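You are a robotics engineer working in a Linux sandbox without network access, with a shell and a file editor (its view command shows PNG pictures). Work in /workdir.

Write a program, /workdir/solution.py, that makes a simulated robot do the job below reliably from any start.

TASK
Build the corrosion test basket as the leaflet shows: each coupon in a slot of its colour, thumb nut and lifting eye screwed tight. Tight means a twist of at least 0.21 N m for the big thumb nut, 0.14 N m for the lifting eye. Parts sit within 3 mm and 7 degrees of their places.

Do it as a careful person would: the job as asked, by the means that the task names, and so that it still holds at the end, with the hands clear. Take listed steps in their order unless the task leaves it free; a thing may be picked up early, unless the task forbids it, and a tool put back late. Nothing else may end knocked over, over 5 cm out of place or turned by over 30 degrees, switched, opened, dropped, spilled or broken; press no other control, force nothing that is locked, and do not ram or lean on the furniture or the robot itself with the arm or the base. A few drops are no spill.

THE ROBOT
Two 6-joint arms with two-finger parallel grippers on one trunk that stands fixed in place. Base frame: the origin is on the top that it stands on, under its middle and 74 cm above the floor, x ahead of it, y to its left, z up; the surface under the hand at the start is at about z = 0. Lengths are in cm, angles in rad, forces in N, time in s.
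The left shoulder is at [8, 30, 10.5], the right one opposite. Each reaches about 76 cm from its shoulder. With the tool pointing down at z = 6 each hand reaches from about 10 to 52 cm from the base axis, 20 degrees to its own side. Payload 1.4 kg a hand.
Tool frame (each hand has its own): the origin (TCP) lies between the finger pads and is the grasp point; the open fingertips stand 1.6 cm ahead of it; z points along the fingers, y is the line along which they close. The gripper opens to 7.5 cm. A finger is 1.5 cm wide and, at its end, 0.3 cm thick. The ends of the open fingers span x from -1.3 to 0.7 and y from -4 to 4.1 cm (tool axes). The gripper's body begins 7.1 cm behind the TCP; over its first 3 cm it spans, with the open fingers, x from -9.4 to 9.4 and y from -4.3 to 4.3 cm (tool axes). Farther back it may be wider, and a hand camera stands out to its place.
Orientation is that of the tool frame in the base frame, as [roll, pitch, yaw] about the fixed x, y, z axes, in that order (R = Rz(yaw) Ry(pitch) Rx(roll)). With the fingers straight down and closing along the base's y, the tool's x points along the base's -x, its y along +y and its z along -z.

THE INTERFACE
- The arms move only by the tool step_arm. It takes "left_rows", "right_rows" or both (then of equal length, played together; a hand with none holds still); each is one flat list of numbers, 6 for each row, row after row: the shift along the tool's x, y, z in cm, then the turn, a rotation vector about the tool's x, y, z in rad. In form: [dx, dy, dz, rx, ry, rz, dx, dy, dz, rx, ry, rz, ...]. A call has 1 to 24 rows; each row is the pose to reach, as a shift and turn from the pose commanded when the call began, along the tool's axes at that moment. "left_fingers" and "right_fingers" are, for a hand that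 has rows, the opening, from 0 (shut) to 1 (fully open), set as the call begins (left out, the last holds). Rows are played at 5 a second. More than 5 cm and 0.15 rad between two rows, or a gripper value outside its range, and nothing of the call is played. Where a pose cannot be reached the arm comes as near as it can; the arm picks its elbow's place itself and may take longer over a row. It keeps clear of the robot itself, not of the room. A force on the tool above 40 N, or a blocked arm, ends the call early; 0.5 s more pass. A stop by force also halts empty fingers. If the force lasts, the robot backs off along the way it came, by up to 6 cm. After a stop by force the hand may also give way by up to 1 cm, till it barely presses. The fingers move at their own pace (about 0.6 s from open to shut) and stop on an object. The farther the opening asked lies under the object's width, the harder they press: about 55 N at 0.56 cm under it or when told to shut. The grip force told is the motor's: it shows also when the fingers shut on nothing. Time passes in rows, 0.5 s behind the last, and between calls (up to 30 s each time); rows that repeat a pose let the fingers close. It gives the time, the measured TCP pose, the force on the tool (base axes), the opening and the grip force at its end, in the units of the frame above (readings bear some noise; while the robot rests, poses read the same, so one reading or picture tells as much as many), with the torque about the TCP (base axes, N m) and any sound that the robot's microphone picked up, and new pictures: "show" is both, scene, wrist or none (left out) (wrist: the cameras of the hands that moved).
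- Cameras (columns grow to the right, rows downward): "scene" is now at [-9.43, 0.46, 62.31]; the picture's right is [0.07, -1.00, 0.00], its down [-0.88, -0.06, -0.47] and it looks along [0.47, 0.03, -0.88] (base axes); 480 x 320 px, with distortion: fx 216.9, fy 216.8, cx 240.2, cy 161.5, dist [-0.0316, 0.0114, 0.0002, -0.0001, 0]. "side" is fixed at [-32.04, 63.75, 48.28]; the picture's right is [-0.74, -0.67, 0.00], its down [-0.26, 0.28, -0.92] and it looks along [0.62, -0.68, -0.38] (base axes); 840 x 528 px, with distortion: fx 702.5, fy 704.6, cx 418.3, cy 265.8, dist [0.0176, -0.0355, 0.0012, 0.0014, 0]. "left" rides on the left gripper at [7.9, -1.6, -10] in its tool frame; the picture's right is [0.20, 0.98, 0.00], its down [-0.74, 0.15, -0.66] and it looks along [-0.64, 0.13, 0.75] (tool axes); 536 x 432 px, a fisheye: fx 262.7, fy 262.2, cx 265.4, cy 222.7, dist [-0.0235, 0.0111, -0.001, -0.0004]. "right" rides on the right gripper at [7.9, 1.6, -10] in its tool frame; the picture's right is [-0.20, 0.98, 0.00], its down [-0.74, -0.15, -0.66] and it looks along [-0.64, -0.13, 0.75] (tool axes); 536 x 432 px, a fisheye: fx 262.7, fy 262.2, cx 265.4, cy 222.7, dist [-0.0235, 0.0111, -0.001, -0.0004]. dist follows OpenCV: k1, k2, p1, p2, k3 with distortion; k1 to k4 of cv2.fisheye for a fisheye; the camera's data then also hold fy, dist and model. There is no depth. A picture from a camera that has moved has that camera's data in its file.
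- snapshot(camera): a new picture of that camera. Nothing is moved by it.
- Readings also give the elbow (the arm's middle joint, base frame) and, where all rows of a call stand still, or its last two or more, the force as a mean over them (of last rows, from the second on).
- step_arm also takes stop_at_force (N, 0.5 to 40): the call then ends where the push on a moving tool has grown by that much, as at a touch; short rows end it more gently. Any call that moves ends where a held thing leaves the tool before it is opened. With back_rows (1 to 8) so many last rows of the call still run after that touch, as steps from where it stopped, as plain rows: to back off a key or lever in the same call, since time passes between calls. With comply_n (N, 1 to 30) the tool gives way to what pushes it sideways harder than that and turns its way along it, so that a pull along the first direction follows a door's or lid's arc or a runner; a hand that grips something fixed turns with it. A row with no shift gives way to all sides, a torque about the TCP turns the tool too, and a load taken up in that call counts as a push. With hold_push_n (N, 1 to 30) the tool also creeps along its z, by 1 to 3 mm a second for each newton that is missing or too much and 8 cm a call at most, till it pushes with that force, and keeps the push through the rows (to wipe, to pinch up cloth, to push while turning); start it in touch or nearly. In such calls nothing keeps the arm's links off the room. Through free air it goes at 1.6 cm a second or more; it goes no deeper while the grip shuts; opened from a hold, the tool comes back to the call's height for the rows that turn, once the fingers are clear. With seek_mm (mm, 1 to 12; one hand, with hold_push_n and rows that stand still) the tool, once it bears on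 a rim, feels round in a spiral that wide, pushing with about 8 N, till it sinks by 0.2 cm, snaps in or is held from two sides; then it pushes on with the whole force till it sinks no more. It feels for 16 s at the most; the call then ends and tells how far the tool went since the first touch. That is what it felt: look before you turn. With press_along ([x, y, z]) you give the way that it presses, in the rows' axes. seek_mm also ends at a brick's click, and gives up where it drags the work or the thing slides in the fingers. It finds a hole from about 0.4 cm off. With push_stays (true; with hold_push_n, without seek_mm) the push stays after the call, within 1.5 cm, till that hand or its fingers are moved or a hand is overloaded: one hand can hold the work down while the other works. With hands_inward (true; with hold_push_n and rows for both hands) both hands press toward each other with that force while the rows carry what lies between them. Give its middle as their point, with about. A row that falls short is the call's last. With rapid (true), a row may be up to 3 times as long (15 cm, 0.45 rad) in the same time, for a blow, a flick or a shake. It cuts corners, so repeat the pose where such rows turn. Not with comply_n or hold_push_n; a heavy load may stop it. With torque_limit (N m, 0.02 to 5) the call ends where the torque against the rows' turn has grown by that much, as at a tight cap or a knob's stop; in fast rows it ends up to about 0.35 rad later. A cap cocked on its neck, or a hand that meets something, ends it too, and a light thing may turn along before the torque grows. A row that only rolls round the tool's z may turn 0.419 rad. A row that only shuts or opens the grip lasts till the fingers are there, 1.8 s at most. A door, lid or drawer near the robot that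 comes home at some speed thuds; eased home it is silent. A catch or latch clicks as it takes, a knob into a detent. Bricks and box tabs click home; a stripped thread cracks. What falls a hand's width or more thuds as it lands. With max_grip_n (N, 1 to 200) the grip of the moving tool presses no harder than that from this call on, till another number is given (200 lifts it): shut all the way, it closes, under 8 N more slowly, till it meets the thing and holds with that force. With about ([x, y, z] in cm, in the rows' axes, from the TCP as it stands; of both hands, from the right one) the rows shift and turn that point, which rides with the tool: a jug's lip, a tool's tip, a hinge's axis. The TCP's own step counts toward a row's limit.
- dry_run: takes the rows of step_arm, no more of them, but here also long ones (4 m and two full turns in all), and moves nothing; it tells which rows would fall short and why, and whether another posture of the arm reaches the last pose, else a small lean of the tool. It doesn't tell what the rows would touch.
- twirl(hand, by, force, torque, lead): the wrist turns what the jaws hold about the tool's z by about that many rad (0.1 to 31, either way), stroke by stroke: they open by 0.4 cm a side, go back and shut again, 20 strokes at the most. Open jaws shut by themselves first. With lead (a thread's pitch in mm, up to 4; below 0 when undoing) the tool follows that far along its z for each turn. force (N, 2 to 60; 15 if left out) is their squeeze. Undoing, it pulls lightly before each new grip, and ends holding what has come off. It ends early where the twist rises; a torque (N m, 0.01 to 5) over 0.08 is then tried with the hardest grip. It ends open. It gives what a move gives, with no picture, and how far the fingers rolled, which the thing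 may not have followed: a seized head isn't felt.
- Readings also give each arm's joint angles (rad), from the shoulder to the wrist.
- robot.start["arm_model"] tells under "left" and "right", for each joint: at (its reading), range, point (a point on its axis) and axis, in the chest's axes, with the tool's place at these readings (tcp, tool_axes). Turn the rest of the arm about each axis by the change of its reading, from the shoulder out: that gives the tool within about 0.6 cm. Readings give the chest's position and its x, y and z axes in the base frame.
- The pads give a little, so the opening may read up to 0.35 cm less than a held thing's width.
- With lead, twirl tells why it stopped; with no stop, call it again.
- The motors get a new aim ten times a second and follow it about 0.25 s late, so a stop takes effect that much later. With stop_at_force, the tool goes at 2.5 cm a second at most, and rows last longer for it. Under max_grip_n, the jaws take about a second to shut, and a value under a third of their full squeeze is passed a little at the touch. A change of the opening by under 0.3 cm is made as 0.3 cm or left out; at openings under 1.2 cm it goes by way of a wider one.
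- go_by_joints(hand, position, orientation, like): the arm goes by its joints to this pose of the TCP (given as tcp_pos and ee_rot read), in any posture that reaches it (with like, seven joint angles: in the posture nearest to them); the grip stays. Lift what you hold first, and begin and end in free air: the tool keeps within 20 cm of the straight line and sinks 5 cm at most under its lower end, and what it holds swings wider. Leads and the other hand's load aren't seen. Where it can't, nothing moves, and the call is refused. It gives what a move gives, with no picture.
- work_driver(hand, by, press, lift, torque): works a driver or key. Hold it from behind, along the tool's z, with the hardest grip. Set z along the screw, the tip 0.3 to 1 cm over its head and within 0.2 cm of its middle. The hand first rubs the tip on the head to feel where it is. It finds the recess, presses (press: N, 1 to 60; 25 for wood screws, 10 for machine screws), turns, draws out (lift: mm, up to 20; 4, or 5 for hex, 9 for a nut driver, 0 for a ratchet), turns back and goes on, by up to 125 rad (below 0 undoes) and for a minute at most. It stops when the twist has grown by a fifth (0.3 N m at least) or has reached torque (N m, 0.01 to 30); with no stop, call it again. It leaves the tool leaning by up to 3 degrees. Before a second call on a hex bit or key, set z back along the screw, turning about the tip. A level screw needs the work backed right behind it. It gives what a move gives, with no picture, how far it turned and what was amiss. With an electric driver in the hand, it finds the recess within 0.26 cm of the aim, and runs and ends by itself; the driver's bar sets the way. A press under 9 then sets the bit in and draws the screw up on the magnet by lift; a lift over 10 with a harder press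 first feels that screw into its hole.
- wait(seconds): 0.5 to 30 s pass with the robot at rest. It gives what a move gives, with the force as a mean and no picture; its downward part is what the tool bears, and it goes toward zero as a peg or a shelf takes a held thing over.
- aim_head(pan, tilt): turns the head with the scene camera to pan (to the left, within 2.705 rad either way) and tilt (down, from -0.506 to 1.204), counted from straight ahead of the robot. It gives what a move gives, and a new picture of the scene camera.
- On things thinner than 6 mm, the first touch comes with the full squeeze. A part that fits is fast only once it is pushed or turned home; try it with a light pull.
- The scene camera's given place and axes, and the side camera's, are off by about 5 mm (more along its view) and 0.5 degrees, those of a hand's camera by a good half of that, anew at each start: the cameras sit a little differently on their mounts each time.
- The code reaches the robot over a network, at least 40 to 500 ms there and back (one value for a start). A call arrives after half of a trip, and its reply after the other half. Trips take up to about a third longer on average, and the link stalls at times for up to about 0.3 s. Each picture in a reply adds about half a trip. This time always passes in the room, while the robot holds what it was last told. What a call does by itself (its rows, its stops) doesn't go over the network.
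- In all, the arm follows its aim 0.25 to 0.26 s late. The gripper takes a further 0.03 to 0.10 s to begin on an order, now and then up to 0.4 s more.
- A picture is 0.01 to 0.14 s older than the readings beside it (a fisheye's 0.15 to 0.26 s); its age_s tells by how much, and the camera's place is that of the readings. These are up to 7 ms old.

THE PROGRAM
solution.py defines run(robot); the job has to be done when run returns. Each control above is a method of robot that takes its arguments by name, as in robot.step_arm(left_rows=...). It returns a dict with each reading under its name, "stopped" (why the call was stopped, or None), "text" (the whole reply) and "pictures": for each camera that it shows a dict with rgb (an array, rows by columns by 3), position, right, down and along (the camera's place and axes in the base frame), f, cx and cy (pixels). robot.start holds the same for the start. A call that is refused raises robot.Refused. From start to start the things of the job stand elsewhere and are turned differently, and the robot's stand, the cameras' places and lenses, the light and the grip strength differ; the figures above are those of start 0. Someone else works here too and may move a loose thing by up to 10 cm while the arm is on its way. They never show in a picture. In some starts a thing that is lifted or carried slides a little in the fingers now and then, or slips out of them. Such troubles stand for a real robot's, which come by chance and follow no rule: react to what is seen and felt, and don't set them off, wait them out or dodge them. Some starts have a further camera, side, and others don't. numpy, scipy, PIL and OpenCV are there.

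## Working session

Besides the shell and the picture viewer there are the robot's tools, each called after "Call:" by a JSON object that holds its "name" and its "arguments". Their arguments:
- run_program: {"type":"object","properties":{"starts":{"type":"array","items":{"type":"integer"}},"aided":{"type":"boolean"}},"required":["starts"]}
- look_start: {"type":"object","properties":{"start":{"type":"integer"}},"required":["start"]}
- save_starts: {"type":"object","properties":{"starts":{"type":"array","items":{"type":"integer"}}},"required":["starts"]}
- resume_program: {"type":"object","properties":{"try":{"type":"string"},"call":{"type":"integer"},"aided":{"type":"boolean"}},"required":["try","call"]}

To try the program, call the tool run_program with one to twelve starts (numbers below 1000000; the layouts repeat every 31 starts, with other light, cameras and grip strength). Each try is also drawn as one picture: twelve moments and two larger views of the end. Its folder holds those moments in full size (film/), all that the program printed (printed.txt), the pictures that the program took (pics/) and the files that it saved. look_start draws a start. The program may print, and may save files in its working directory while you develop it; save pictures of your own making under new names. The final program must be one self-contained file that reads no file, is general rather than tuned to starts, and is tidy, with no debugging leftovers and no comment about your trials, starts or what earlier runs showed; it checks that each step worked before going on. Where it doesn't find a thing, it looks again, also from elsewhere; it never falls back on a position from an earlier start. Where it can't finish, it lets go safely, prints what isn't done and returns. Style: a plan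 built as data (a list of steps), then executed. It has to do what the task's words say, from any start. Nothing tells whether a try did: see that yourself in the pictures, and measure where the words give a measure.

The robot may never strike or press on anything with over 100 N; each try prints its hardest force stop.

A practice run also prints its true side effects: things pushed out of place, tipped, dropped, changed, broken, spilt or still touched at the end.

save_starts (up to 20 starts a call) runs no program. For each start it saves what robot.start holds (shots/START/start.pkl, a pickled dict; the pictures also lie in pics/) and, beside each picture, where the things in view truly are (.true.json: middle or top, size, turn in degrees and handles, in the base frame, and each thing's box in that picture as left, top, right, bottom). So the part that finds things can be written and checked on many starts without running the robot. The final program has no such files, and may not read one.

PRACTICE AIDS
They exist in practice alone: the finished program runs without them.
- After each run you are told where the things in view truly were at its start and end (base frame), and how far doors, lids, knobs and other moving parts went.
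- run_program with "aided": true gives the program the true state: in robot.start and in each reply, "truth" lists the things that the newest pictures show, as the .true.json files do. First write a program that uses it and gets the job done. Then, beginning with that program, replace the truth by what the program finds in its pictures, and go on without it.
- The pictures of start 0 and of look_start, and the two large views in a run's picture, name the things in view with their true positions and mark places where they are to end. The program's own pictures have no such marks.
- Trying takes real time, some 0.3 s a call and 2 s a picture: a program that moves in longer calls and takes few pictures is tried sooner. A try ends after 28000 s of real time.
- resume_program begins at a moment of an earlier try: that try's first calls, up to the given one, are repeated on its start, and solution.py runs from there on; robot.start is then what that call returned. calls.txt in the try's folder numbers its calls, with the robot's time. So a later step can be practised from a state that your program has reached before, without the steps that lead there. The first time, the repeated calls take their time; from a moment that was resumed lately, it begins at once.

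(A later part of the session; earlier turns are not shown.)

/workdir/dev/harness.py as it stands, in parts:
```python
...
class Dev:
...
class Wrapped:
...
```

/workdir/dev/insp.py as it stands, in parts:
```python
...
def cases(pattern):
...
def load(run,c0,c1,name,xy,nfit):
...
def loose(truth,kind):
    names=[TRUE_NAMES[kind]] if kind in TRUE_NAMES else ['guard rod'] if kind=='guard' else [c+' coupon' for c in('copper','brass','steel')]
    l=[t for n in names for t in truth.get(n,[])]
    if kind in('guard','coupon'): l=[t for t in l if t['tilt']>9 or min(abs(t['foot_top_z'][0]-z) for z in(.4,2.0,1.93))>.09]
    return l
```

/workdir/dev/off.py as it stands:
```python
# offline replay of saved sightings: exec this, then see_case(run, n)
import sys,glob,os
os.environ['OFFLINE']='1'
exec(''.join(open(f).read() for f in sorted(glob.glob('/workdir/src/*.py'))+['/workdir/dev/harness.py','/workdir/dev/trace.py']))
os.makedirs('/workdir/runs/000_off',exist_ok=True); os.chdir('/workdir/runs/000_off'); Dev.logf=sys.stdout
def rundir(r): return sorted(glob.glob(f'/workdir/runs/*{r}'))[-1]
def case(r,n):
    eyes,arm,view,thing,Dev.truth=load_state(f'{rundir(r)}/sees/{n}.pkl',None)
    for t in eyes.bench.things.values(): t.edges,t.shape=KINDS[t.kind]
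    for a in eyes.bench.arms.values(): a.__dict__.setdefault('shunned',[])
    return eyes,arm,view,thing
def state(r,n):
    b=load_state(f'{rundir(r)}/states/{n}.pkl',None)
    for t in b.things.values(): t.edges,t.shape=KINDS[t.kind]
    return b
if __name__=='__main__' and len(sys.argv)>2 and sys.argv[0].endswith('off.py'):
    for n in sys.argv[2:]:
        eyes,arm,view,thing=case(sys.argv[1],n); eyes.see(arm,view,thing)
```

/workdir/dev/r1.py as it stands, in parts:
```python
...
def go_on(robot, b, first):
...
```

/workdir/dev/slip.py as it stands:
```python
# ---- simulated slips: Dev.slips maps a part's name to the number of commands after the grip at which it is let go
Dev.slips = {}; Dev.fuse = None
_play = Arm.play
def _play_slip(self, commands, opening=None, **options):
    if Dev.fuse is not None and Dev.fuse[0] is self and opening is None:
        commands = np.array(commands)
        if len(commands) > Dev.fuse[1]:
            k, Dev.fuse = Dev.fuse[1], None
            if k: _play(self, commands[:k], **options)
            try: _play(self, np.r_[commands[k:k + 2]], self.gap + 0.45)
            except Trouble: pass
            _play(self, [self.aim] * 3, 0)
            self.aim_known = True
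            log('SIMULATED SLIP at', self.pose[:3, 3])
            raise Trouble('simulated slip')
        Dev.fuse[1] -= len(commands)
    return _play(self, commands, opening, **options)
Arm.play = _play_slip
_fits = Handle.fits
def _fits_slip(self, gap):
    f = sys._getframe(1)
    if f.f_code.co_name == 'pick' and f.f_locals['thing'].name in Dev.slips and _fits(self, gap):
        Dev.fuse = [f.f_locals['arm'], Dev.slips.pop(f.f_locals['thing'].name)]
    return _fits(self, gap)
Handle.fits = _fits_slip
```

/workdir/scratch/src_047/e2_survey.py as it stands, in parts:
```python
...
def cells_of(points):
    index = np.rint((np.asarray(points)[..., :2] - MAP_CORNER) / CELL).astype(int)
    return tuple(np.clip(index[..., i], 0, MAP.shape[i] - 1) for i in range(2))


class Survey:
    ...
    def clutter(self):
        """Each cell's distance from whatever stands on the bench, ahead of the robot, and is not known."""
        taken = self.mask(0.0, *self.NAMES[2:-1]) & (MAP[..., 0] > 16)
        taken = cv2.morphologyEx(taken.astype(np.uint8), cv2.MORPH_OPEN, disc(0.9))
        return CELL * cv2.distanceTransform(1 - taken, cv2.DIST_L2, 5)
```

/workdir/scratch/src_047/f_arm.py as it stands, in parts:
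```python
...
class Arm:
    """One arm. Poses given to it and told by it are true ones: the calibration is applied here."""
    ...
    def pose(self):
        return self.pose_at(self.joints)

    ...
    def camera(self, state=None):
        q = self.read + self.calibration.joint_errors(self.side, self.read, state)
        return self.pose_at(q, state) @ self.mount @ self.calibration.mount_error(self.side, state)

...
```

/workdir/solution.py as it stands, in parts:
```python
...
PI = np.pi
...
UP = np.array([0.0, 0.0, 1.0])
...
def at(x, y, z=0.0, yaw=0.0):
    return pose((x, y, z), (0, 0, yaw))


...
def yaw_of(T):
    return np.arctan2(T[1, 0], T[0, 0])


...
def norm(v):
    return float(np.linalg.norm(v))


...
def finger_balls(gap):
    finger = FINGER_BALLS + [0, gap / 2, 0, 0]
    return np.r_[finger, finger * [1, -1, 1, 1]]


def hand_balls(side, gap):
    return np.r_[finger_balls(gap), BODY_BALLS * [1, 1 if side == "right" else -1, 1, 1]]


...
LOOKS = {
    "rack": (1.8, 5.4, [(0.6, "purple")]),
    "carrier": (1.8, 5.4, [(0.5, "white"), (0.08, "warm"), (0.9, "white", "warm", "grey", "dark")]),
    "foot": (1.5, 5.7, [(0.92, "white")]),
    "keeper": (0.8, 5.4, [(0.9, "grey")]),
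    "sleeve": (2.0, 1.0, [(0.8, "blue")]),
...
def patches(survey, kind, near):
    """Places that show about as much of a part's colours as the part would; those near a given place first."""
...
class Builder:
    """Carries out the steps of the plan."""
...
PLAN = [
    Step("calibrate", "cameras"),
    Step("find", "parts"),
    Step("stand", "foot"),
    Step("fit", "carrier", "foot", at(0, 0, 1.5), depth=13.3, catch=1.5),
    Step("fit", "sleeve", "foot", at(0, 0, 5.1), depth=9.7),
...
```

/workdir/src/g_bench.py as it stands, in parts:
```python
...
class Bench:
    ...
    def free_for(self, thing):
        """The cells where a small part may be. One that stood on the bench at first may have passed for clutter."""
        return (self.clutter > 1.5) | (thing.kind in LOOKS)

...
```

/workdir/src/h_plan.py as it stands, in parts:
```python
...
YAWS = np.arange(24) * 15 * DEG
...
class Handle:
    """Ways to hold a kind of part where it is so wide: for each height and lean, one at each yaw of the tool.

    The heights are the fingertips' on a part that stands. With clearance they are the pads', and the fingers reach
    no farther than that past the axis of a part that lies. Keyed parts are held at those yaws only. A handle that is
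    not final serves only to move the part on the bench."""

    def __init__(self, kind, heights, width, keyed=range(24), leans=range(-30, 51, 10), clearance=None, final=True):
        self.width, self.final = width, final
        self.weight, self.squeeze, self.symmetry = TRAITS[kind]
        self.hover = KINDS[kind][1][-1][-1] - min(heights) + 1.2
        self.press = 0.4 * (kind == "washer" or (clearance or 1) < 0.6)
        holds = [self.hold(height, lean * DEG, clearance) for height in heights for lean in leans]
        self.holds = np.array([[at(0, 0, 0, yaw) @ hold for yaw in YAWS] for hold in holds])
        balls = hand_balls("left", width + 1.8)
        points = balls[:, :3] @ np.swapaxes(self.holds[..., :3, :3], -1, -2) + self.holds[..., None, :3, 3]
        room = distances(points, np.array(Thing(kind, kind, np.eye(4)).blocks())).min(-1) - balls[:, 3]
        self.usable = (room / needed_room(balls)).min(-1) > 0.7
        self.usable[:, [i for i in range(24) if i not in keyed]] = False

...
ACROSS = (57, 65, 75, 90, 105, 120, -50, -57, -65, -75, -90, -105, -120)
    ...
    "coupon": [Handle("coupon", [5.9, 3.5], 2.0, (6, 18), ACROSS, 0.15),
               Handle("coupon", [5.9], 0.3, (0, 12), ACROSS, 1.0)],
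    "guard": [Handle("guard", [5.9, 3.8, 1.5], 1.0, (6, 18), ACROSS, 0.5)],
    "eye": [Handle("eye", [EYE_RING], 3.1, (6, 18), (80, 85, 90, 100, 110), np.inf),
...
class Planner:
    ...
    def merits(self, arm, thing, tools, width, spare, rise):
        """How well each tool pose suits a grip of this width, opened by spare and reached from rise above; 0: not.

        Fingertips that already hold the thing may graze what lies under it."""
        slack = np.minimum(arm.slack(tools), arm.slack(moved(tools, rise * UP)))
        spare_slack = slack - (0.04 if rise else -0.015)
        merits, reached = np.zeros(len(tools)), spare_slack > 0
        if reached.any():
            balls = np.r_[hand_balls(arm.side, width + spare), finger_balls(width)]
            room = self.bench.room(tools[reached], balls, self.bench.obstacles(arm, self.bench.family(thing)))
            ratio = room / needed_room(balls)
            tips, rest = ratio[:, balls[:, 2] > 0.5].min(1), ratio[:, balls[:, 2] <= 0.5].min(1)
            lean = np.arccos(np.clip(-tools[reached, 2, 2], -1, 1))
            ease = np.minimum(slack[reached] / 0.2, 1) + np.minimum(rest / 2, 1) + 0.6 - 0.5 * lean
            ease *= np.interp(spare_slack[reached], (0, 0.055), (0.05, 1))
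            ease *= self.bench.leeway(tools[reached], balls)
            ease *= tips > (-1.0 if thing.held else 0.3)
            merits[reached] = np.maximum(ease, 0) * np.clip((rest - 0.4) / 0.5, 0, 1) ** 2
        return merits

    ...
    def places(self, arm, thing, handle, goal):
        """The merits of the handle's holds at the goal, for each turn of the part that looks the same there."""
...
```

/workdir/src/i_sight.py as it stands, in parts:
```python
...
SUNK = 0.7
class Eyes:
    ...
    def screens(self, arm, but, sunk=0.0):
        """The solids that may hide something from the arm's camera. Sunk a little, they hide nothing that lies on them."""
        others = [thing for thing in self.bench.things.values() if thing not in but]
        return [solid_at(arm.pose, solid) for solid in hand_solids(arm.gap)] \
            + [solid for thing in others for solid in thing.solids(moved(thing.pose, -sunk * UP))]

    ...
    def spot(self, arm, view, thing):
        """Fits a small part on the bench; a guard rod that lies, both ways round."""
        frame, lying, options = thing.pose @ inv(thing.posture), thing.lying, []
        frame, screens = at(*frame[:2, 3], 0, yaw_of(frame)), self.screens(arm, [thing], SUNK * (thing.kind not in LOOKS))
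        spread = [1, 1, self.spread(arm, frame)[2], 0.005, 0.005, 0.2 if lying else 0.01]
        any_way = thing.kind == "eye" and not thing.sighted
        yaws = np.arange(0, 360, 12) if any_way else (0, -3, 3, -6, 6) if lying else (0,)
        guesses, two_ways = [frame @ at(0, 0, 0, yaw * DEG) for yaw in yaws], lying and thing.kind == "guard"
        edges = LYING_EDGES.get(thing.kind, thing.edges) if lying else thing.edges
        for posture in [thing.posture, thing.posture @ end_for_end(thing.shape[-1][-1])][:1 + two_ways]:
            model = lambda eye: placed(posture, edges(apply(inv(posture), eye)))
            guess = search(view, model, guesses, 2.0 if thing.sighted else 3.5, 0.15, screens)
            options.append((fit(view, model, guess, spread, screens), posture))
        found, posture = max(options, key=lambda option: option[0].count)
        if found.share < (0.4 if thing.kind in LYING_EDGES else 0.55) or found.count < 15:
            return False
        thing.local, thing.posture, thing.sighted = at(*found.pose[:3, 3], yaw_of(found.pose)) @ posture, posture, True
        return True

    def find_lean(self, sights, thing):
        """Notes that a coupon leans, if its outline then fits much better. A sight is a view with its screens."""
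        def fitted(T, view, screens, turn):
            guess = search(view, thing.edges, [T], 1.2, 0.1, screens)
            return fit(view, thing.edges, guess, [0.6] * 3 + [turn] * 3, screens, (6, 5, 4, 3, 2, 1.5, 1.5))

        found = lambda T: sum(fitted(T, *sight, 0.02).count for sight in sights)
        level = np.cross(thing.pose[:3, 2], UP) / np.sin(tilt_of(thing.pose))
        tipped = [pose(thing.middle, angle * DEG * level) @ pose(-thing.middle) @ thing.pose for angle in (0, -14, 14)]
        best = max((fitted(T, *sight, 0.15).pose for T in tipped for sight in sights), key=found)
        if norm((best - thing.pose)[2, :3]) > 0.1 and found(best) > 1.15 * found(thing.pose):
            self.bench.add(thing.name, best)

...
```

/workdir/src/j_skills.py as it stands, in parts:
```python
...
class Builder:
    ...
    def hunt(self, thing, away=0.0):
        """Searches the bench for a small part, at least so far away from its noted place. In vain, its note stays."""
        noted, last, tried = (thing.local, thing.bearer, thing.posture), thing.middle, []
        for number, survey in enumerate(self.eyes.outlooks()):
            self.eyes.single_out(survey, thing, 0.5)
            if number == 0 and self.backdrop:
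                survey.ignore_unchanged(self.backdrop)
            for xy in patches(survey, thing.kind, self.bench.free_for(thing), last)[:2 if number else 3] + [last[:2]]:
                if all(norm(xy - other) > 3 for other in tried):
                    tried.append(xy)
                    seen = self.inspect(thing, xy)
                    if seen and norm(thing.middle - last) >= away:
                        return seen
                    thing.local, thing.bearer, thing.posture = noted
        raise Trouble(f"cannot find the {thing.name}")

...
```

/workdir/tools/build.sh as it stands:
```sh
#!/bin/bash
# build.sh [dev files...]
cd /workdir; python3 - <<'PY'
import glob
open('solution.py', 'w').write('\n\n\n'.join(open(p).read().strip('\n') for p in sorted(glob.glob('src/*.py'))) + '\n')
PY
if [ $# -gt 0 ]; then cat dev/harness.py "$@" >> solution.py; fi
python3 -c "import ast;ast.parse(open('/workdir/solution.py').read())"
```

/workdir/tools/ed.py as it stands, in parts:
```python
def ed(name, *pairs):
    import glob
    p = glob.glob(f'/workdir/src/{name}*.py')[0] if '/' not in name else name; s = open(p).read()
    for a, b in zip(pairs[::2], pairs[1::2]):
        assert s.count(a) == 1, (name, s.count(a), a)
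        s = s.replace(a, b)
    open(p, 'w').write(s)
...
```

```bash
cd /workdir && cat > scratch/t3.py <<'EOF'
exec(open('/workdir/dev/insp.py').read())
Dev.logf=open('/dev/null','w'); fit=_fit
done={}
for run,c0,c1,name,xy,nfit,t in cases('04[1-8]_*'):
    key=(run,name)
    if key in done or not name.startswith(('coupon','guard','washer')): continue
    done[key]=1
    eyes,thing,shots,truth=load(run,c0,c1,name,xy,nfit)
    print(run[-3:],name,[(u['centre'],round(float(eyes.bench.clutter[cells_of(np.array(u['centre']))]),1)) for u in loose(truth,thing.kind)],flush=True)
EOF
python3 scratch/t3.py; grep -n "def play" -A22 src/f_arm.py; grep -n "def fingers" -A8 src/f_arm.py; sed -n 84,104p src/h_plan.py; cat src/a_geom.py | sed -n 1,90p
```

```text
199 guard rod 3 [([37.6, -9.4, 4.1], 16.0)]
215 coupon 5 [([35.0, -0.5, 1.0], 17.6)]
222 coupon 6 [([44.5, 2.7, 1.0], 8.6)]
222 guard rod 3 [([43.3, 0.5, 0.5], 9.9)]
234 coupon 4 [([38.8, -4.7, 0.2], 12.6)]
234 washer [([25.0, -12.4, 2.1], 27.6)]
235 coupon 5 [([34.8, -5.9, 0.2], 13.2)]
236 coupon 1 [([23.7, -10.8, 3.0], 29.3)]
236 guard rod 3 [([45.0, -12.8, 5.9], 8.1)]
237 coupon 6 [([36.6, 2.5, 1.0], 13.2)]
238 guard rod 1 [([26.6, -44.3, 0.5], 7.8)]
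239 coupon 1 [([24.7, -5.3, 4.7], 24.7)]
240 coupon 2 [([29.4, 5.8, 1.0], 22.4)]
240 washer [([18.7, -1.5, 0.3], 32.5)]
241 coupon 1 [([18.6, -13.2, 2.0], 32.1)]
241 guard rod 2 [([39.0, -29.5, 0.5], 16.0)]
241 washer [([19.0, -15.0, 2.2], 30.1)]
242 coupon 2 [([23.1, -3.2, 2.9], 29.6)]
242 guard rod 2 [([34.0, 3.4, 0.5], 18.4)]
242 washer [([24.5, -6.5, 2.1], 28.2)]
243 coupon 3 [([29.6, 0.4, 2.0], 24.6)]
243 guard rod 1 [([36.0, -0.7, 5.9], 18.5)]
244 guard rod 2 [([26.4, -12.8, 2.3], 27.1)]
244 washer [([12.9, -9.8, 3.1], 35.8)]
245 coupon 3 [([32.0, -4.2, 1.0], 20.0)]
245 guard rod 1 [([36.8, -13.2, 5.9], 15.4)]
151:    def play(self, commands, opening=None, **options):
152-        """Sends joint commands as rows."""
153-        commands = np.r_[[self.aim], np.clip(commands, JOINT_LOW + 0.002, JOINT_HIGH - 0.002)]
154-        turn = 0.4 if options.get("rapid") else 0.135
155-        rows = [row for start, end in zip(commands, commands[1:]) for row in self.rows_to(start, end, turn)]
156-        if opening is not None:
157-            options[self.side + "_fingers"] = float(np.clip(opening / self.OPEN, 0, 1))
158-        for first in range(0, len(rows), 24):
159-            chunk, back = rows[first:first + 24], inv(forward(self.side, self.aim))
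160-            flat = [float(x) for T in forward(self.side, chunk) for x in twist(back @ T)]
161-            try:
162-                reply = self.robot.step_arm(**{self.side + "_rows": flat}, **options)
163-            except self.robot.Refused as refusal:
164-                raise Trouble(f"a move of the {self.side} arm was refused: {refusal}") from refusal
165-            self.take_in(reply)
166-            self.aim = chunk[-1]
167-            if reply["stopped"] or "out of reach" in reply["text"]:
168-                self.shunned += [] if reply["stopped"] else [commands[-1]]
169-                self.aim, self.aim_known = self.read, False
170-                raise Trouble(f"the {self.side} arm was stopped: {reply['stopped'] or 'out of reach'}")
171-
172-    def command_for(self, path, push=0.0):
173-        """The joint commands under which the arm, with its load and a downward push, rests at these true angles."""
218:    def fingers(self, opening, force=200, rows=3):
219-        self.play([self.aim] * rows, opening, max_grip_n=force)
220-
221-

    def __init__(self, T, bearer, rise, worth=3.0):
        self.pose, self.bearer, self.rise, self.worth = T, bearer, rise, worth
        self.merits = {}


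class Grip:
    """An arm, a handle, one of its holds (the tool's pose in the part's axes), and the part's pose and bearer to be."""

    def __init__(self, merit, arm=None, handle=None, hold=None, goal=None, bearer=None):
        self.merit, self.arm, self.handle, self.hold, self.goal, self.bearer = merit, arm, handle, hold, goal, bearer


def best_of(grips):
    return max(grips, key=lambda grip: grip.merit, default=Grip(0.0))


class Planner:
    """Finds the arm and the grip that suit a part both where it is and where it is to go."""

    def __init__(self, bench):
"""Builds the corrosion test basket.

The job is the list PLAN at the end of this file; a Builder carries out its steps and checks each one. Things are found
by their colours and measured by fitting their edges in the hands' pictures, from which the arms' errors are learnt too.
"""

import cv2
import numpy as np
from scipy.spatial import ConvexHull
from scipy.spatial.transform import Rotation

# ---------------------------------------------------------------- geometry
# Lengths are in cm, angles in rad; a pose is a 4 x 4 matrix.

PI = np.pi
DEG = PI / 180
UP = np.array([0.0, 0.0, 1.0])


def pose(xyz=(0, 0, 0), rotvec=(0, 0, 0)):
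    T = np.eye(4)
    T[:3, :3] = cv2.Rodrigues(np.array(rotvec, float))[0]
    T[:3, 3] = xyz
    return T


def at(x, y, z=0.0, yaw=0.0):
    return pose((x, y, z), (0, 0, yaw))


def inv(T):
    out = np.eye(4)
    out[:3, :3] = T[:3, :3].T
    out[:3, 3] = -T[:3, :3].T @ T[:3, 3]
    return out


def apply(T, points):
    return np.asarray(points, float) @ T[:3, :3].T + T[:3, 3]


def twist(T):
    """Shift and rotation vector of a pose; the inverse of pose()."""
    return np.r_[T[:3, 3], Rotation.from_matrix(T[:3, :3]).as_rotvec()]


def moved(T, shift):
    return pose(shift) @ T


def between(A, B, share):
    step = twist(inv(A) @ B) * share
    return A @ pose(step[:3], step[3:])


def yaw_of(T):
    return np.arctan2(T[1, 0], T[0, 0])


def closing_yaw(T):
    """The yaw of a tool pose, told by the line along which its fingers close."""
    return np.arctan2(-T[0, 1], T[1, 1])


def tilt_of(T):
    return np.arccos(np.clip(T[2, 2], -1, 1))


def wrap(angle, period=2 * PI):
    return (angle + period / 2) % period - period / 2


def polar(radius, angle, z=0.0):
    return np.array([radius * np.cos(angle), radius * np.sin(angle), z])


def norm(v):
    return float(np.linalg.norm(v))


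def end_for_end(height):
    """The turn that swaps the ends of something upright."""
    return pose(height * UP, (0, PI, 0))


def tool(xyz, yaw, lean=0.0):
    """Tool pose with its camera looking toward yaw and its fingers leaning that way from straight down."""
    return at(*xyz, yaw) @ pose(rotvec=(0, PI - lean, 0))
```

```bash
cd /workdir && cat tools/ed.py && cat > scratch/e.py <<'EOF'
from ed import ed
ed('g_', 'return (self.clutter > 1.5) |', 'return (self.clutter > 3.0) |')
ed('i_', '''        """The solids that may hide something from the arm's camera. Sunk a little, they hide nothing that lies on them."""''',
 '''        """The solids that may hide something from the arm's camera. Sunk a little, they don't hide what they bear."""''',
 '''        frame, screens = at(*frame[:2, 3], 0, yaw_of(frame)), self.screens(arm, [thing], SUNK * (thing.kind not in LOOKS))
''', '''        frame = at(*frame[:2, 3], 0, yaw_of(frame))
        screens = self.screens(arm, [thing], 0.0 if thing.kind in LOOKS else SUNK)
''',
 '''        """Notes that a coupon leans, if its outline then fits much better. A sight is a view with its screens."""''',
 '''        """Notes that a coupon leans, if its outline then fits much better. A sight is a view with its screens.

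        One that seemed to lie level cannot lean without its middle being higher or lower."""''',
 '''        if norm((best - thing.pose)[2, :3]) > 0.1 and found(best) > 1.15 * found(thing.pose):
''', '''        change = (best - thing.pose)[2]
        possible = abs(thing.pose[2, 2]) > 0.05 or abs(change @ [0, 0, thing.shape[-1][-1] / 2, 1]) > 0.4
        if possible and norm(change[:3]) > 0.1 and found(best) > 1.15 * found(thing.pose):
''')
ed('j_', '''            for xy in patches(survey, thing.kind, self.bench.free_for(thing), last)[:2 if number else 3] + [last[:2]]:
''', '''            places = patches(survey, thing.kind, self.bench.free_for(thing), last)
            for xy in places[:2 if number else 3] + [last[:2]]:
''')
ed('h_', '''    no farther than that past the axis of a part that lies. Keyed parts are held at those yaws only. A handle that is
    not final serves only to move the part on the bench."""

    def __init__(self, kind, heights, width, keyed=range(24), leans=range(-30, 51, 10), clearance=None, final=True):
''', '''    no farther than that past the axis of a part that lies. Keyed parts are held at those yaws only. A handle that is
    not final serves only to move the part on the bench. All holds may be turned together on the part."""

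    def __init__(self, kind, heights, width, keyed=range(24), leans=range(-30, 51, 10), clearance=None, final=True,
                 turn=np.eye(4)):
''', '''np.array([[at(0, 0, 0, yaw) @ hold for yaw in YAWS] for hold in holds])''',
 '''np.array([[turn @ at(0, 0, 0, yaw) @ hold for yaw in YAWS] for hold in holds])''',
 '''               Handle("coupon", [5.9], 0.3, (0, 12), ACROSS, 1.0)],
''', '''               Handle("coupon", [5.9], 0.3, (0, 12), ACROSS, 1.0),
               Handle("coupon", [0.0], 7.0, (6, 18), ACROSS, 0.15, final=False, turn=pose(3.5 * UP, (0, PI / 2, 0)))],
''', '''            balls = np.r_[hand_balls(arm.side, width + spare), finger_balls(width)]
''', '''            balls = np.r_[hand_balls(arm.side, min(width + spare, Arm.OPEN)), finger_balls(width)]
''', '''            ease *= tips > (-1.0 if thing.held else 0.3)
''', '''            ease *= (tips > (-1.0 if thing.held else 0.3)) * min((Arm.OPEN - width) / 1.5, 1)
''')
EOF
PYTHONPATH=tools python3 scratch/e.py && tools/build.sh && awk 'length>120{print FILENAME": "FNR}' solution.py; grep -n "OPEN" src/f_arm.py; sed -n 104,112p src/h_plan.py; python3 scratch/t2.py coupon 2>&1 | cut -c1-330
```

```text
def ed(name, *pairs):
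    import glob
    p = glob.glob(f'/workdir/src/{name}*.py')[0] if '/' not in name else name; s = open(p).read()
    for a, b in zip(pairs[::2], pairs[1::2]):
        assert s.count(a) == 1, (name, s.count(a), a)
        s = s.replace(a, b)
    open(p, 'w').write(s)
def cut(name, a, b, new):
    import glob
    p = glob.glob(f'/workdir/src/{name}*.py')[0] if '/' not in name else name; s = open(p).read()
    i = s.index(a); j = s.index(b, i + 1) if b else len(s)
    open(p, 'w').write(s[:i] + new + s[j:])
81:    OPEN = 7.5
157:            options[self.side + "_fingers"] = float(np.clip(opening / self.OPEN, 0, 1))
    """Finds the arm and the grip that suit a part both where it is and where it is to go."""

    def __init__(self, bench):
        self.bench = bench

    def merits(self, arm, thing, tools, width, spare, rise):
        """How well each tool pose suits a grip of this width, opened by spare and reached from rise above; 0: not.

        Fingertips that already hold the thing may graze what lies under it."""
215 197 coupo TRUE [([35.0, -0.5, 1.0], 90)] sil 0.97 [36.07 -0.1   1.  ] t90 r90 see True [36.05 -0.23  1.03] grip(0.6 right w0.3 lean 90/90 to None)
222 225 coupo TRUE [([44.5, 2.7, 1.0], 90)] sil 0.74 [44.36  3.02  1.  ] t90 r90 see True [44.41  2.98  0.9 ] grip(1.6 left w0.3 lean 75/105 to None)
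234 211 coupo TRUE [([38.8, -4.7, 0.2], 90)] sil 0.96 [37.63 -5.47  0.15] t90 r0 see True [38.01 -5.58 -0.13] grip(1.8 left w2.0 lean -75/75 to None)
235 230 coupo TRUE [([34.8, -5.9, 0.2], 90)] sil 0.98 [36.04 -5.6   0.15] t90 r0 see True [36.46 -5.58 -0.24] grip(0.7 right w7.0 lean -0/90 to None)
235 278 coupo TRUE [([34.8, -5.9, 0.2], 90)] sil 0.99 [36.13 -5.56  0.15] t90 r0 see True [36.53 -5.6  -0.23] grip(0.7 right w7.0 lean -0/90 to None)
236 155 coupo TRUE [([23.7, -10.8, 3.0], 76)] sil 0.75 [ 24.17 -10.78   1.92] t90 r0 LEAN [ 24.2  -10.84   2.76] t104 r15 see True [ 24.19 -10.83   2.77] grip(1.3 right w2.0 lean -57/57 to carrier)
237 264 coupo TRUE [([36.6, 2.5, 1.0], 90)] sil 0.74 [35.83  2.38  1.  ] t90 r90 see True [35.95  2.34  0.8 ] grip(2.2 left w0.3 lean -50/50 to carrier)
239 125 coupo TRUE [([24.7, -5.3, 4.7], 37)] sil 0.47 [23.87 -5.53  4.42] t140 r15 see False [23.87 -5.53  4.42]
239 136 coupo TRUE [([24.7, -5.3, 4.7], 37)] sil 0.49 [23.81 -5.65  4.32] t41 r4 LEAN [23.37 -5.08  5.07] t33 r2 see False [23.37 -5.08  5.07]
239 195 coupo TRUE [([24.7, -5.3, 4.7], 37)] sil 0.45 [23.61 -5.56  4.11] t38 r8 LEAN [23.46 -5.08  4.92] t38 r6 see True [23.65 -5.34  4.91] grip(0.8 left w2.0 lean -50/50 to None)
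239 287 coupo TRUE [([24.7, -5.3, 4.7], 37)] sil 0.46 [23.72 -5.51  4.32] t145 r21 LEAN [23.4  -5.61  4.31] t143 r0 see True [23.62 -5.53  4.49] grip(0.8 left w2.0 lean -75/105 to None)
239 334 coupo TRUE [([24.7, -5.3, 4.7], 37)] sil 0.57 [23.51 -5.31  4.35] t146 r10 LEAN [23.62 -5.46  4.42] t142 r4 see True [23.62 -5.46  4.43] grip(0.8 left w2.0 lean 75/105 to None)
240 138 coupo TRUE [([29.4, 5.8, 1.0], 90)] sil 0.98 [29.39  6.04  1.  ] t90 r90 see True [29.45  6.    0.94] grip(1.6 left w0.3 lean 90/90 to None)
241 133 coupo TRUE [([18.6, -13.2, 2.0], 90)] sil 0.95 [ 18.   -13.52   1.88] t90 r0 see True [ 18.22 -13.32   1.43] grip(1.5 right w2.0 lean 57/57 to carrier)
241 218 coupo TRUE [([18.6, -13.2, 2.0], 90)] sil 0.84 [ 17.89 -13.46   1.95] t90 r0 see True [ 18.39 -13.27   1.51] grip(1.6 right w2.0 lean 57/57 to carrier)
242 183 coupo TRUE [([23.1, -3.2, 2.9], 75)] sil 0.82 [22.09 -3.76  1.88] t90 r0 LEAN [22.26 -3.39  2.6 ] t103 r6 see True [22.01 -3.88  2.59] grip(1.1 right w2.0 lean -75/75 to None)
242 200 coupo TRUE [([23.1, -3.2, 2.9], 75)] sil 0.79 [22.31 -3.58  2.42] t101 r26 LEAN [22.82 -2.97  2.09] t102 r5 see True [22.37 -3.25  2.47] grip(0.4 right w2.0 lean -65/65 to None)
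242 239 coupo TRUE [([23.1, -3.2, 2.9], 75)] sil 0.66 [22.15 -3.48  2.8 ] t90 r90 see False [22.15 -3.48  2.8 ]
242 264 coupo TRUE [([23.1, -3.2, 2.9], 75)] sil 0.82 [22.42 -3.    1.95] t90 r0 LEAN [22.23 -3.22  2.48] t101 r6 see True [22.38 -3.21  2.42] grip(1.8 right w2.0 lean -65/65 to None)
242 312 coupo TRUE [([23.1, -3.2, 2.9], 75)] sil 0.66 [22.16 -3.47  2.8 ] t90 r90 see True [19.26 -1.62  2.79] grip(0.0 left w2.0 lean 57/57 to carrier)
243 183 coupo TRUE [([29.6, 0.4, 2.0], 90)] sil 0.81 [29.86  0.02  1.84] t90 r0 see True [29.77 -0.17  2.11] grip(1.5 left w2.0 lean 75/105 to None)
245 175 coupo TRUE [([32.0, -4.2, 1.0], 90)] sil 0.80 [32.68 -4.15  1.  ] t90 r90 see True [32.38 -4.08  1.19] grip(2.2 left w0.3 lean -50/50 to carrier)
```

```bash
cd /workdir && nproc; (python3 scratch/t2.py guard > scratch/g.txt 2>&1 &  python3 scratch/t2.py sleeve,washer > scratch/c.txt 2>&1 & python3 scratch/t2.py nut,eye > scratch/n.txt 2>&1; wait); cut -c1-260 scratch/g.txt scratch/c.txt scratch/n.txt
```

```text
2
222 344 guard TRUE [([43.3, 0.5, 0.5], 90)] sil 0.83 [43.53  0.91  0.5 ] t90 r0 see True [43.33  1.01  0.23] grip(1.6 right w1.0 lean -50/50 to carrier)
236 499 guard TRUE [([45.0, -12.8, 5.9], 0)] sil 0.73 [ 45.48 -12.64   5.91] t0 r0 see True [ 45.41 -12.45   5.85] grip(2.3 right w1.0 lean 40/40 to carrier)
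238 283 guard TRUE [([26.6, -44.3, 0.5], 90)] sil 0.72 [ 25.92 -44.82   0.5 ] t90 r0 see True [ 25.62 -44.92   0.24] grip(1.6 right w1.0 lean -90/90 to None)
241 487 guard TRUE [([39.0, -29.5, 0.5], 90)] sil 0.86 [ 38.13 -30.13   0.5 ] t90 r0 see True [ 38.18 -30.43   0.23] grip(2.2 right w1.0 lean -50/50 to rack)
242 579 guard TRUE [([34.0, 3.4, 0.5], 90)] sil 0.81 [33.5   2.65  0.5 ] t90 r0 see True [33.43  2.54  0.37] grip(1.6 right w1.0 lean -57/57 to rack)
243 345 guard TRUE [([36.0, -0.7, 5.9], 0)] sil 0.30 [35.97 -1.26  5.81] t0 r0
243 357 guard TRUE [([36.0, -0.7, 5.9], 0)] sil 0.36 [36.02 -1.21  5.81] t0 r0 see True [36.   -0.97  5.84] grip(2.4 left w1.0 lean 20/20 to carrier)
244 270 guard TRUE [([26.4, -12.8, 2.3], 90)] sil 0.87 [ 26.77 -12.92   2.26] t90 r0 see True [ 26.5  -13.     2.28] grip(2.1 left w1.0 lean -57/57 to carrier)
245 299 guard TRUE [([36.8, -13.2, 5.9], 0)] sil 0.44 [ 37.59 -13.1    5.82] t0 r0 see True [ 37.43 -13.02   5.82] grip(2.4 right w1.0 lean 10/10 to carrier)
245 306 guard TRUE [([36.8, -13.2, 5.9], 0)] sil 0.57 [ 49.39 -16.2    5.82] t0 r0 see False [ 49.39 -16.2    5.82]
245 401 guard TRUE [([36.8, -13.2, 5.9], 0)] sil 0.54 [ 49.   -16.08   5.85] t0 r0 see False [ 49.   -16.08   5.85]
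234 109 sleev TRUE [([20.5, -10.7, 0.9], 90)] sil 0.86 [ 19.07 -11.32   0.9 ] t90 r0 see True [ 19.07 -11.39   0.72] grip(2.2 right w1.8 lean -50/50 to foot)
234 438 washe TRUE [([25.0, -12.4, 2.1], 0)] sil 0.79 [ 23.82 -12.83   2.02] t0 r0 see True [ 23.75 -12.83   1.96] grip(2.5 left w2.5 lean 10/10 to foot)
235 99 sleev TRUE [([15.4, -9.0, 0.9], 90)] sil 0.85 [16.72 -9.04  0.9 ] t90 r0 see True [16.77 -9.07  0.94] grip(1.7 left w1.8 lean -65/65 to foot)
237 108 sleev TRUE [([28.9, -25.5, 0.9], 90)] sil 0.86 [ 28.24 -25.66   0.9 ] t90 r0 see False [ 28.24 -25.66   0.9 ]
238 80 sleev TRUE [([23.7, 0.6, 5.4], 0)] sil 0.72 [22.81  0.68  5.34] t0 r0 see True [22.79  0.27  5.28] grip(2.3 right w1.8 lean -30/30 to foot)
240 468 washe TRUE [([18.7, -1.5, 0.3], 180)] sil 0.76 [18.43 -1.41  0.25] t0 r0 see True [18.37 -1.42  0.07] grip(2.1 left w2.5 lean -10/10 to foot)
241 621 washe TRUE [([19.0, -15.0, 2.2], 171)] sil 0.80 [ 18.45 -14.97   1.96] t0 r0 see True [ 18.33 -15.17   2.05] grip(2.4 right w2.5 lean 10/10 to foot)
242 96 sleev TRUE [([21.0, -14.2, 0.9], 90)] sil 0.93 [ 20.17 -14.69   0.9 ] t90 r0 see True [ 20.35 -14.71   0.78] grip(1.9 left w1.8 lean -90/90 to None)
242 691 washe TRUE [([24.5, -6.5, 2.1], 0)] sil 0.76 [23.54 -6.64  1.95] t0 r0 see True [23.66 -6.94  1.98] grip(2.3 right w2.5 lean -30/30 to foot)
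243 89 sleev TRUE [([47.2, 13.4, 0.9], 90)] sil 0.92 [47.09 12.49  0.9 ] t90 r0 see True [47.35 12.18  0.58] grip(1.7 left w1.8 lean -75/75 to None)
244 412 washe TRUE [([12.9, -9.8, 3.1], 0)] sil 0.65 [ 12.66 -11.14   2.  ] t0 r0 see True [ 12.57 -10.76   2.28] grip(2.4 left w2.5 lean 20/20 to foot)
244 440 washe TRUE [([12.9, -9.8, 3.1], 0)] sil 0.63 [ 12.76 -10.92   2.05] t0 r0 see False [ 12.76 -10.92   2.05]
245 91 sleev TRUE [([31.7, -8.0, 3.8], 180)] sil 0.77 [32.66 -7.83  3.8 ] t0 r0 see True [32.47 -7.84  3.75] grip(2.0 right w1.8 lean -30/30 to foot)
204 501 eye TRUE [([30.6, 0.7, 0.9], 104)] sil 0.65 [32.13  1.21  0.89] t103 r0 see True [32.2   0.95  0.67] grip(1.6 left w2.1 lean 90/90 to None)
234 655 eye TRUE [([42.0, -5.6, 0.9], 104)] sil 0.55 [40.57 -6.43  0.89] t103 r0 see True [40.78 -6.47  0.86] grip(1.5 right w3.1 lean 80/100 to foot)
236 738 nut TRUE [([26.2, 7.1, 0.7], 0)] sil 0.80 [26.61  7.32  0.65] t0 r0 see True [26.6   7.33  0.55] grip(2.4 left w3.2 lean 20/20 to foot)
238 439 nut TRUE [([45.1, -0.6, 0.7], 0)] sil 0.80 [44.31 -0.69  0.65] t0 r0 see True [44.3  -0.68  0.46] grip(2.4 right w3.2 lean 20/20 to foot)
238 611 eye TRUE [([29.2, -7.5, 0.9], 104)] sil 0.52 [28.42 -7.37  0.89] t103 r0 see True [28.39 -7.32  0.75] grip(1.6 right w2.1 lean -80/80 to None)
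240 516 nut TRUE [([21.1, -13.8, 0.7], 0)] sil 0.82 [ 20.98 -13.89   0.65] t0 r0 see True [ 21.07 -13.84   0.6 ] grip(2.5 left w3.2 lean 10/10 to foot)
240 676 eye TRUE [([48.6, -25.5, 0.9], 104)] sil 0.63 [ 48.65 -24.8    0.89] t103 r0 see True [ 48.76 -25.13   0.61] grip(1.6 right w2.1 lean -70/70 to None)
241 667 nut TRUE [([27.9, 4.5, 0.7], 0)] sil 0.41 [19.61 -4.58  4.02] t0 r0 see False [19.61 -4.58  4.02]
241 687 nut TRUE [([27.9, 4.5, 0.7], 0)] sil 0.65 [27.41  3.89  0.65] t0 r0 see True [27.34  3.87  0.61] grip(2.4 left w3.2 lean -20/20 to foot)
243 827 eye TRUE [([25.7, -11.7, 0.9], 104)] sil 0.60 [ 25.66 -11.92   0.89] t103 r0 see True [ 25.81 -11.91   0.61] grip(2.0 right w3.1 lean 80/80 to foot)
244 651 eye TRUE [([37.4, 12.9, 0.9], 104)] sil 0.03 [28.27 12.68  4.15] t103 r0
244 656 eye TRUE [([37.4, 12.9, 0.9], 104)] sil 0.62 [37.27 12.98  0.89] t103 r0 see True [37.37 12.87  0.84] grip(1.9 right w3.1 lean 80/80 to foot)
245 870 eye TRUE [([14.8, 0.7, 1.0], 93)] sil 0.40 [15.3   1.32  0.89] t103 r0 see False [15.3   1.32  0.89]
245 885 eye TRUE [([14.8, 0.7, 1.0], 93)] sil 0.33 [15.42  1.07  0.89] t103 r0 see False [15.42  1.07  0.89]
245 1259 eye TRUE [([18.2, 6.5, 13.8], 90)] sil 0.02 [21.16 10.44  4.19] t103 r0
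```

```bash
cd /workdir && cat > dev/r6.py <<'EOF'
def run(robot):
    rng = np.random.default_rng(int(abs(robot.start['left_tcp_pos'][0]) * 1000 + robot.start['right_tcp_pos'][2] * 100))
    c = rng.integers(1, 7)
    names = [f'coupon {c}', f'guard rod {rng.integers(1, 4)}', *rng.choice(['sleeve', 'washer', 'nut', 'eye', 'keeper'], 3, replace=False)]
    Dev.slips = {str(n): int(rng.integers(7, 14)) for n in names}
    if c < 6: Dev.slips['coupon 6'] = int(rng.integers(6, 12))
    print(Dev.slips)
    del PLAN[15:]
    robot = Wrapped(robot); go_on(robot, Builder(robot, PLAN), 0)
EOF
cat dev/harness.py | head -80; cat dev/trace.py; cat dev/r1.py; cp -r src scratch/src_049; tools/build.sh dev/trace.py dev/r1.py dev/slip.py dev/r6.py; python3 -c "
import solution as s
print([(i,p.action,p.part) for i,p in enumerate(s.PLAN)])"
```

```text
# ======== development harness (not part of the final program) ========
import os, pickle, time, traceback, sys
from PIL import Image
np.set_printoptions(precision=2, suppress=True, linewidth=170)
class Dev:
    calls = 0; t = 0; truth = {}; n = 0; logf = None; reply = None
def log(*a):
    if Dev.logf is None: Dev.logf = open('log.txt', 'w')
    print(f'[{Dev.calls:4d} {Dev.t:6.1f}]', *a, file=Dev.logf, flush=True)
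def tw(T): return twist(T) * [1, 1, 1, 57.3, 57.3, 57.3]
class Wrapped:
    def __init__(s, robot): s.r = robot; s.start = robot.start; s.Refused = robot.Refused; s.note(robot.start)
    def note(s, r):
        Dev.t = r.get('time_s', Dev.t); Dev.reply = r
        for t in r.get('truth') or []: Dev.truth.setdefault(t['name'], []); 
        if r.get('truth'):
            for n in {t['name'] for t in r['truth']}: Dev.truth[n] = [t for t in r['truth'] if t['name'] == n]
    def __getattr__(s, name):
        def call(**kw):
            r = getattr(s.r, name)(**kw); Dev.calls += 1; s.note(r)
            extra = [l for l in r['text'].split('\n') if not any(l.startswith(p) for p in ('time_s', 'left_', 'right_', 'chest', 'head', 'left joints', 'right joints', 'pictures', 'truth'))]
            if r.get('stopped') or (extra and name != 'snapshot'): log('  !', name, r.get('stopped'), '|', ' / '.join(extra)[:500])
            return r
        return call
_fit = fit
def fit(view, model, guess, spread, screens=(), *a, **k):
    f = _fit(view, model, guess, spread, screens, *a, **k)
    who = sys._getframe(1); label = who.f_code.co_name + '_' + str(who.f_locals.get('name') or getattr(who.f_locals.get('thing'), 'name', '')).replace(' ', '')
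    Dev.n += 1
    log(f'  fit{Dev.n} {label} share {f.share:.2f} n {f.count} moved', tw(inv(guess) @ f.pose))
    try:
        e = placed(inv(view.pose) @ f.pose, visible_edges(view, model, f.pose, screens))
        uv, _, off, h = find_edges(view, e, 1.5)
        lo = np.maximum(uv.min(0) - 20, 0).astype(int); hi = np.minimum(uv.max(0) + 20, view.rgb.shape[1::-1]).astype(int)
        sc = min(8, 520 / max(hi - lo))
        im = cv2.resize(view.rgb[lo[1]:hi[1], lo[0]:hi[0]].astype(np.uint8), None, fx=sc, fy=sc, interpolation=cv2.INTER_CUBIC)
        for p, ok in zip(uv, (h > 5) & (abs(off) < .6)):
            q = (p - lo + .5) * sc - .5
            cv2.circle(im, (int(q[0] * 16), int(q[1] * 16)), 18, (0, 255, 0) if ok else (255, 0, 255), -1, cv2.LINE_AA, 4)
        cv2.putText(im, f'{Dev.n} {label}', (3, 14), 0, .5, (255, 255, 0), 1)
        os.makedirs('fits', exist_ok=True); Image.fromarray(im).save(f'fits/{Dev.n:03d}.jpg', quality=88)
    except Exception as ex: log('  no overlay', ex)
    return f
class _P(pickle.Pickler):
    def persistent_id(s, o): return 'robot' if isinstance(o, Wrapped) else None
def dump(obj, path):
    class P(pickle.Pickler):
        def reducer_override(s, o):
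            if isinstance(o, type) or type(o).__name__ == 'function':
                if globals().get(o.__name__) is o and o.__module__ == __name__: return (getattr, (_NS, o.__name__))
            return NotImplemented
        def persistent_id(s, o): return 'robot' if isinstance(o, Wrapped) else 'ns' if o is _NS else None
    with open(path, 'wb') as f: P(f).dump((obj, Dev.calls))
def save_state(obj, tag=''):
    os.makedirs('states', exist_ok=True); dump(obj, f'states/{Dev.calls}.pkl'); log('STATE', Dev.calls, tag)
class _NSC:
    def __getattr__(s, n): return globals()[n]
_NS = _NSC()
def load_state(path, robot):
    class U(pickle.Unpickler):
        def persistent_load(s, pid): return robot if pid == 'robot' else _NS
    obj, Dev.calls = U(open(path, 'rb')).load()
    return obj
TRUE_NAMES = {'foot': 'basket foot', 'carrier': 'slotted carrier', 'keeper': 'keeper disc', 'sleeve': 'spacer sleeve', 'nut': 'big thumb nut', 'eye': 'lifting eye', 'washer': 'thick washer'}
def true_pose(name):
    if name == 'rack':
        w = Dev.truth['thick washer'][0]; yaw = (w['yaw'] + 90) * DEG
        return at(*w['centre'][:2], 0, yaw) @ at(10.5, 3.2)
    t = Dev.truth[TRUE_NAMES[name]][0]
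    return at(*t['centre'][:2], t['foot_top_z'][0], t['yaw'] * DEG)
def truth_line(*names):
    return '; '.join(f"{n} {t['centre']} yaw {t['yaw']} tilt {t['tilt']}" for n in names for t in Dev.truth.get(TRUE_NAMES.get(n, n), []))

# ---- tracing
def _desc(x):
    if isinstance(x, Thing): return x.name
    if isinstance(x, Arm): return x.side
    if isinstance(x, Step): return f'<{x.action} {x.part}>'
    if isinstance(x, Grip): return f'grip({x.merit:.1f} {x.arm.side if x.arm else None} w{x.handle.width if x.arm else 0} lean {np.arcsin(-x.hold[2, 0]) / DEG if x.arm else 0:.0f}/{180 - tilt_of(x.hold) / DEG if x.arm else 0:.0f} to {x.bearer.name if x.bearer else None})'
    if isinstance(x, np.ndarray): return str(x[:3, 3]) if x.shape == (4, 4) else str(x) if x.size < 8 else '..'
    if isinstance(x, (list, tuple)): return '[' + ','.join(_desc(y) for y in x[:4]) + ']'
    if isinstance(x, float): return f'{x:.2f}'
    if isinstance(x, (View, Survey)): return ''
    return str(x)
Dev.depth = 0
def _trace(cls, name, after=None, enter=True):
    f = getattr(cls, name)
    def g(self, *a, **k):
        if enter: log('.' * Dev.depth + name, *[_desc(x) for x in a])
        Dev.depth += 1
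        try: r = f(self, *a, **k)
        finally: Dev.depth -= 1
        if after: log('.' * Dev.depth + '=' + name, _desc(r), after(self, *a))
        return r
    setattr(cls, name, g)
def nearest_truth(thing):
    names = [TRUE_NAMES[thing.kind]] if thing.kind in TRUE_NAMES else ['guard rod'] if thing.kind == 'guard' else [c + ' coupon' for c in ('copper', 'brass', 'steel')] if thing.kind == 'coupon' else []
    l = [t for n in names for t in Dev.truth.get(n, [])]
    return min(l, key=lambda t: norm(np.array(t['centre']) - thing.middle)) if l else None
def where(thing):
    T = thing.pose; s = f'{thing.name} est {T[:3, 3]} yaw {yaw_of(T) / DEG:.1f} tilt {tilt_of(T) / DEG:.1f}'
    if isinstance(thing.bearer, Arm): s += f' inhand {thing.local[:3, 3]}'
    elif thing.bearer: s += f' local {tw(thing.local)}'
    t = nearest_truth(thing)
    if t: s += f" TRUE {t['centre']} z0 {t['foot_top_z'][0]} yaw {t['yaw']} tilt {t['tilt']}"
    return s
def armline(arm):
    T = arm.pose
    return f'tcp {T[:3, 3]} lean {180 - tilt_of(T) / DEG:.0f} gap {arm.gap} F {arm.force} lag {np.round((arm.aim - arm.read) * 1000).astype(int)}'
for _n in ('survey', 'look_at', 'locate', 'review', 'fetch', 'take_aim', 'insert', 'put_down', 'hunt', 'fit', 'stand', 'screw', 'recover', 'seek', 'acquaint'): _trace(Builder, _n)
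_trace(Builder, 'pick', lambda s, t, g: armline(g.arm))
_trace(Builder, 'inspect', lambda s, t, xy: where(t))
_trace(Silhouettes, 'find', lambda s, *a: '', False)
_trace(Builder, 'let_go')
_trace(Builder, 'push_to', lambda s, arm, t, seat, h, p: f'to {h:.2f} rel {tw(inv(seat) @ t.pose)} F {arm.force}', False)
_trace(Eyes, 'see', lambda s, arm, v, t: arm.side + ' ' + where(t), False)
_trace(Arm, 'settle', lambda s, T, p=AXIS, *a: f'miss {s.miss(T, p)} rot {tw(inv(T) @ s.pose)[3:]} droop {np.round(s.droop * 1000).astype(int)}', False)
_trace(Builder, 'enter', lambda s, arm, t, seat, h: f'{t.name} at {t.height_over(seat) - h:.2f}', False)
_trace(Arm, 'fingers', lambda s, *a: armline(s), False)
_trace(Bench, 'route', lambda s, arm, goal, *a: f'{arm.side} to {goal[:3, 3]} lean {180 - tilt_of(goal) / DEG:.0f}', False)
_trace(Builder, 'sweep', lambda s, arm, *a: armline(arm) + f' M {arm.torque[2]} tw {arm.twisting():.2f}', False)
_trace(Planner, 'station', lambda s, *a: '', False)
_ti = Trouble.__init__
def _tinit(s, *a): _ti(s, *a); log('TROUBLE', *a)
Trouble.__init__ = _tinit
View.__getstate__ = lambda s: {**s.__dict__, 'rgb': cv2.imencode('.png', s.rgb.astype(np.uint8))[1]}
View.__setstate__ = lambda s, d: s.__dict__.update({**d, 'rgb': cv2.imdecode(d['rgb'], 1).astype(np.float32)})
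_see = Eyes.see
def _see_saved(self, arm, view, thing):
    if sys._getframe(1).f_code.co_name != 'see' and not os.environ.get('OFFLINE'):
        os.makedirs('sees', exist_ok=True); c, self.bench.clutter = self.bench.clutter, None
        dump((self, arm, view, thing, Dev.truth), f'sees/{Dev.n + 1}.pkl'); self.bench.clutter = c
    return _see(self, arm, view, thing)
Eyes.see = _see_saved
def evaluate(robot):
    robot.snapshot(camera='scene')
    if not Dev.truth: return 'no truth'
    F = true_pose('foot'); out = []
    def rel(t): return apply(inv(F), [*t['centre'][:2], t['foot_top_z'][0]])
    for n, z in (('carrier', 1.5), ('sleeve', 5.1), ('keeper', 9.1), ('washer', 11.5), ('nut', 12.0), ('eye', 13.6)):
        t = Dev.truth[TRUE_NAMES[n]][0]; d = rel(t) - [0, 0, z]
        if norm(d) > .2 or t['tilt'] > 3: out.append(f"{n} off {d} tilt {t['tilt']}")
    for n in ('copper coupon', 'brass coupon', 'steel coupon', 'guard rod'):
        for t in Dev.truth[n]:
            p = rel(t); a = np.arctan2(p[1], p[0]) / DEG % 360
            if abs(norm(p[:2]) - (4.6 if n[0] == 'g' else 3.6)) > .3 or abs(p[2] - 1.9) > .15 or t['tilt'] > 5: out.append(f"{n} at {p} tilt {t['tilt']}")
            log(n, p, round(a), t['tilt'])
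    return '; '.join(out) or 'ALL IN PLACE'
def go_on(robot, b, first):
    try:
        for step in PLAN[first:]:
            save_state(b, f'{PLAN.index(step)} {step.action} {step.part}')
            b.perform(step)
        b.perform(CLEAR_HANDS); save_state(b, 'end')
        e = evaluate(robot); log('EVAL', e); print(e)
    except Exception as e: log(traceback.format_exc()); print('FAIL', step.action, step.part, repr(e))
    print('t', Dev.t, 'calls', Dev.calls)
def run(robot):
    robot = Wrapped(robot); go_on(robot, Builder(robot, PLAN), 0)
[(0, 'calibrate', 'cameras'), (1, 'find', 'parts'), (2, 'stand', 'foot'), (3, 'fit', 'carrier'), (4, 'fit', 'sleeve'), (5, 'fit', 'coupon 1'), (6, 'fit', 'coupon 2'), (7, 'fit', 'coupon 3'), (8, 'fit', 'coupon 4'), (9, 'fit', 'coupon 5'), (10, 'fit', 'coupon 6'), (11, 'fit', 'guard rod 1'), (12, 'fit', 'guard rod 2'), (13, 'fit', 'guard rod 3'), (14, 'fit', 'keeper'), (15, 'fit', 'washer'), (16, 'fit', 'nut'), (17, 'screw', 'nut'), (18, 'fit', 'eye'), (19, 'screw', 'eye')]
```

```bash
cd /workdir && python3 - <<'EOF'
s=open('dev/r6.py').read()
s=s.replace("""    del PLAN[15:]
    robot = Wrapped(robot); go_on(robot, Builder(robot, PLAN), 0)""","""    robot = Wrapped(robot); b = Builder(robot, list(PLAN)); del PLAN[14:]; go_on(robot, b, 0)""")
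open('dev/r6.py','w').write(s)
EOF
tools/build.sh dev/trace.py dev/r1.py dev/slip.py dev/r6.py; tail -9 solution.py
```

```text
Handle.fits = _fits_slip
def run(robot):
    rng = np.random.default_rng(int(abs(robot.start['left_tcp_pos'][0]) * 1000 + robot.start['right_tcp_pos'][2] * 100))
    c = rng.integers(1, 7)
    names = [f'coupon {c}', f'guard rod {rng.integers(1, 4)}', *rng.choice(['sleeve', 'washer', 'nut', 'eye', 'keeper'], 3, replace=False)]
    Dev.slips = {str(n): int(rng.integers(7, 14)) for n in names}
    if c < 6: Dev.slips['coupon 6'] = int(rng.integers(6, 12))
    print(Dev.slips)
    robot = Wrapped(robot); b = Builder(robot, list(PLAN)); del PLAN[14:]; go_on(robot, b, 0)
```

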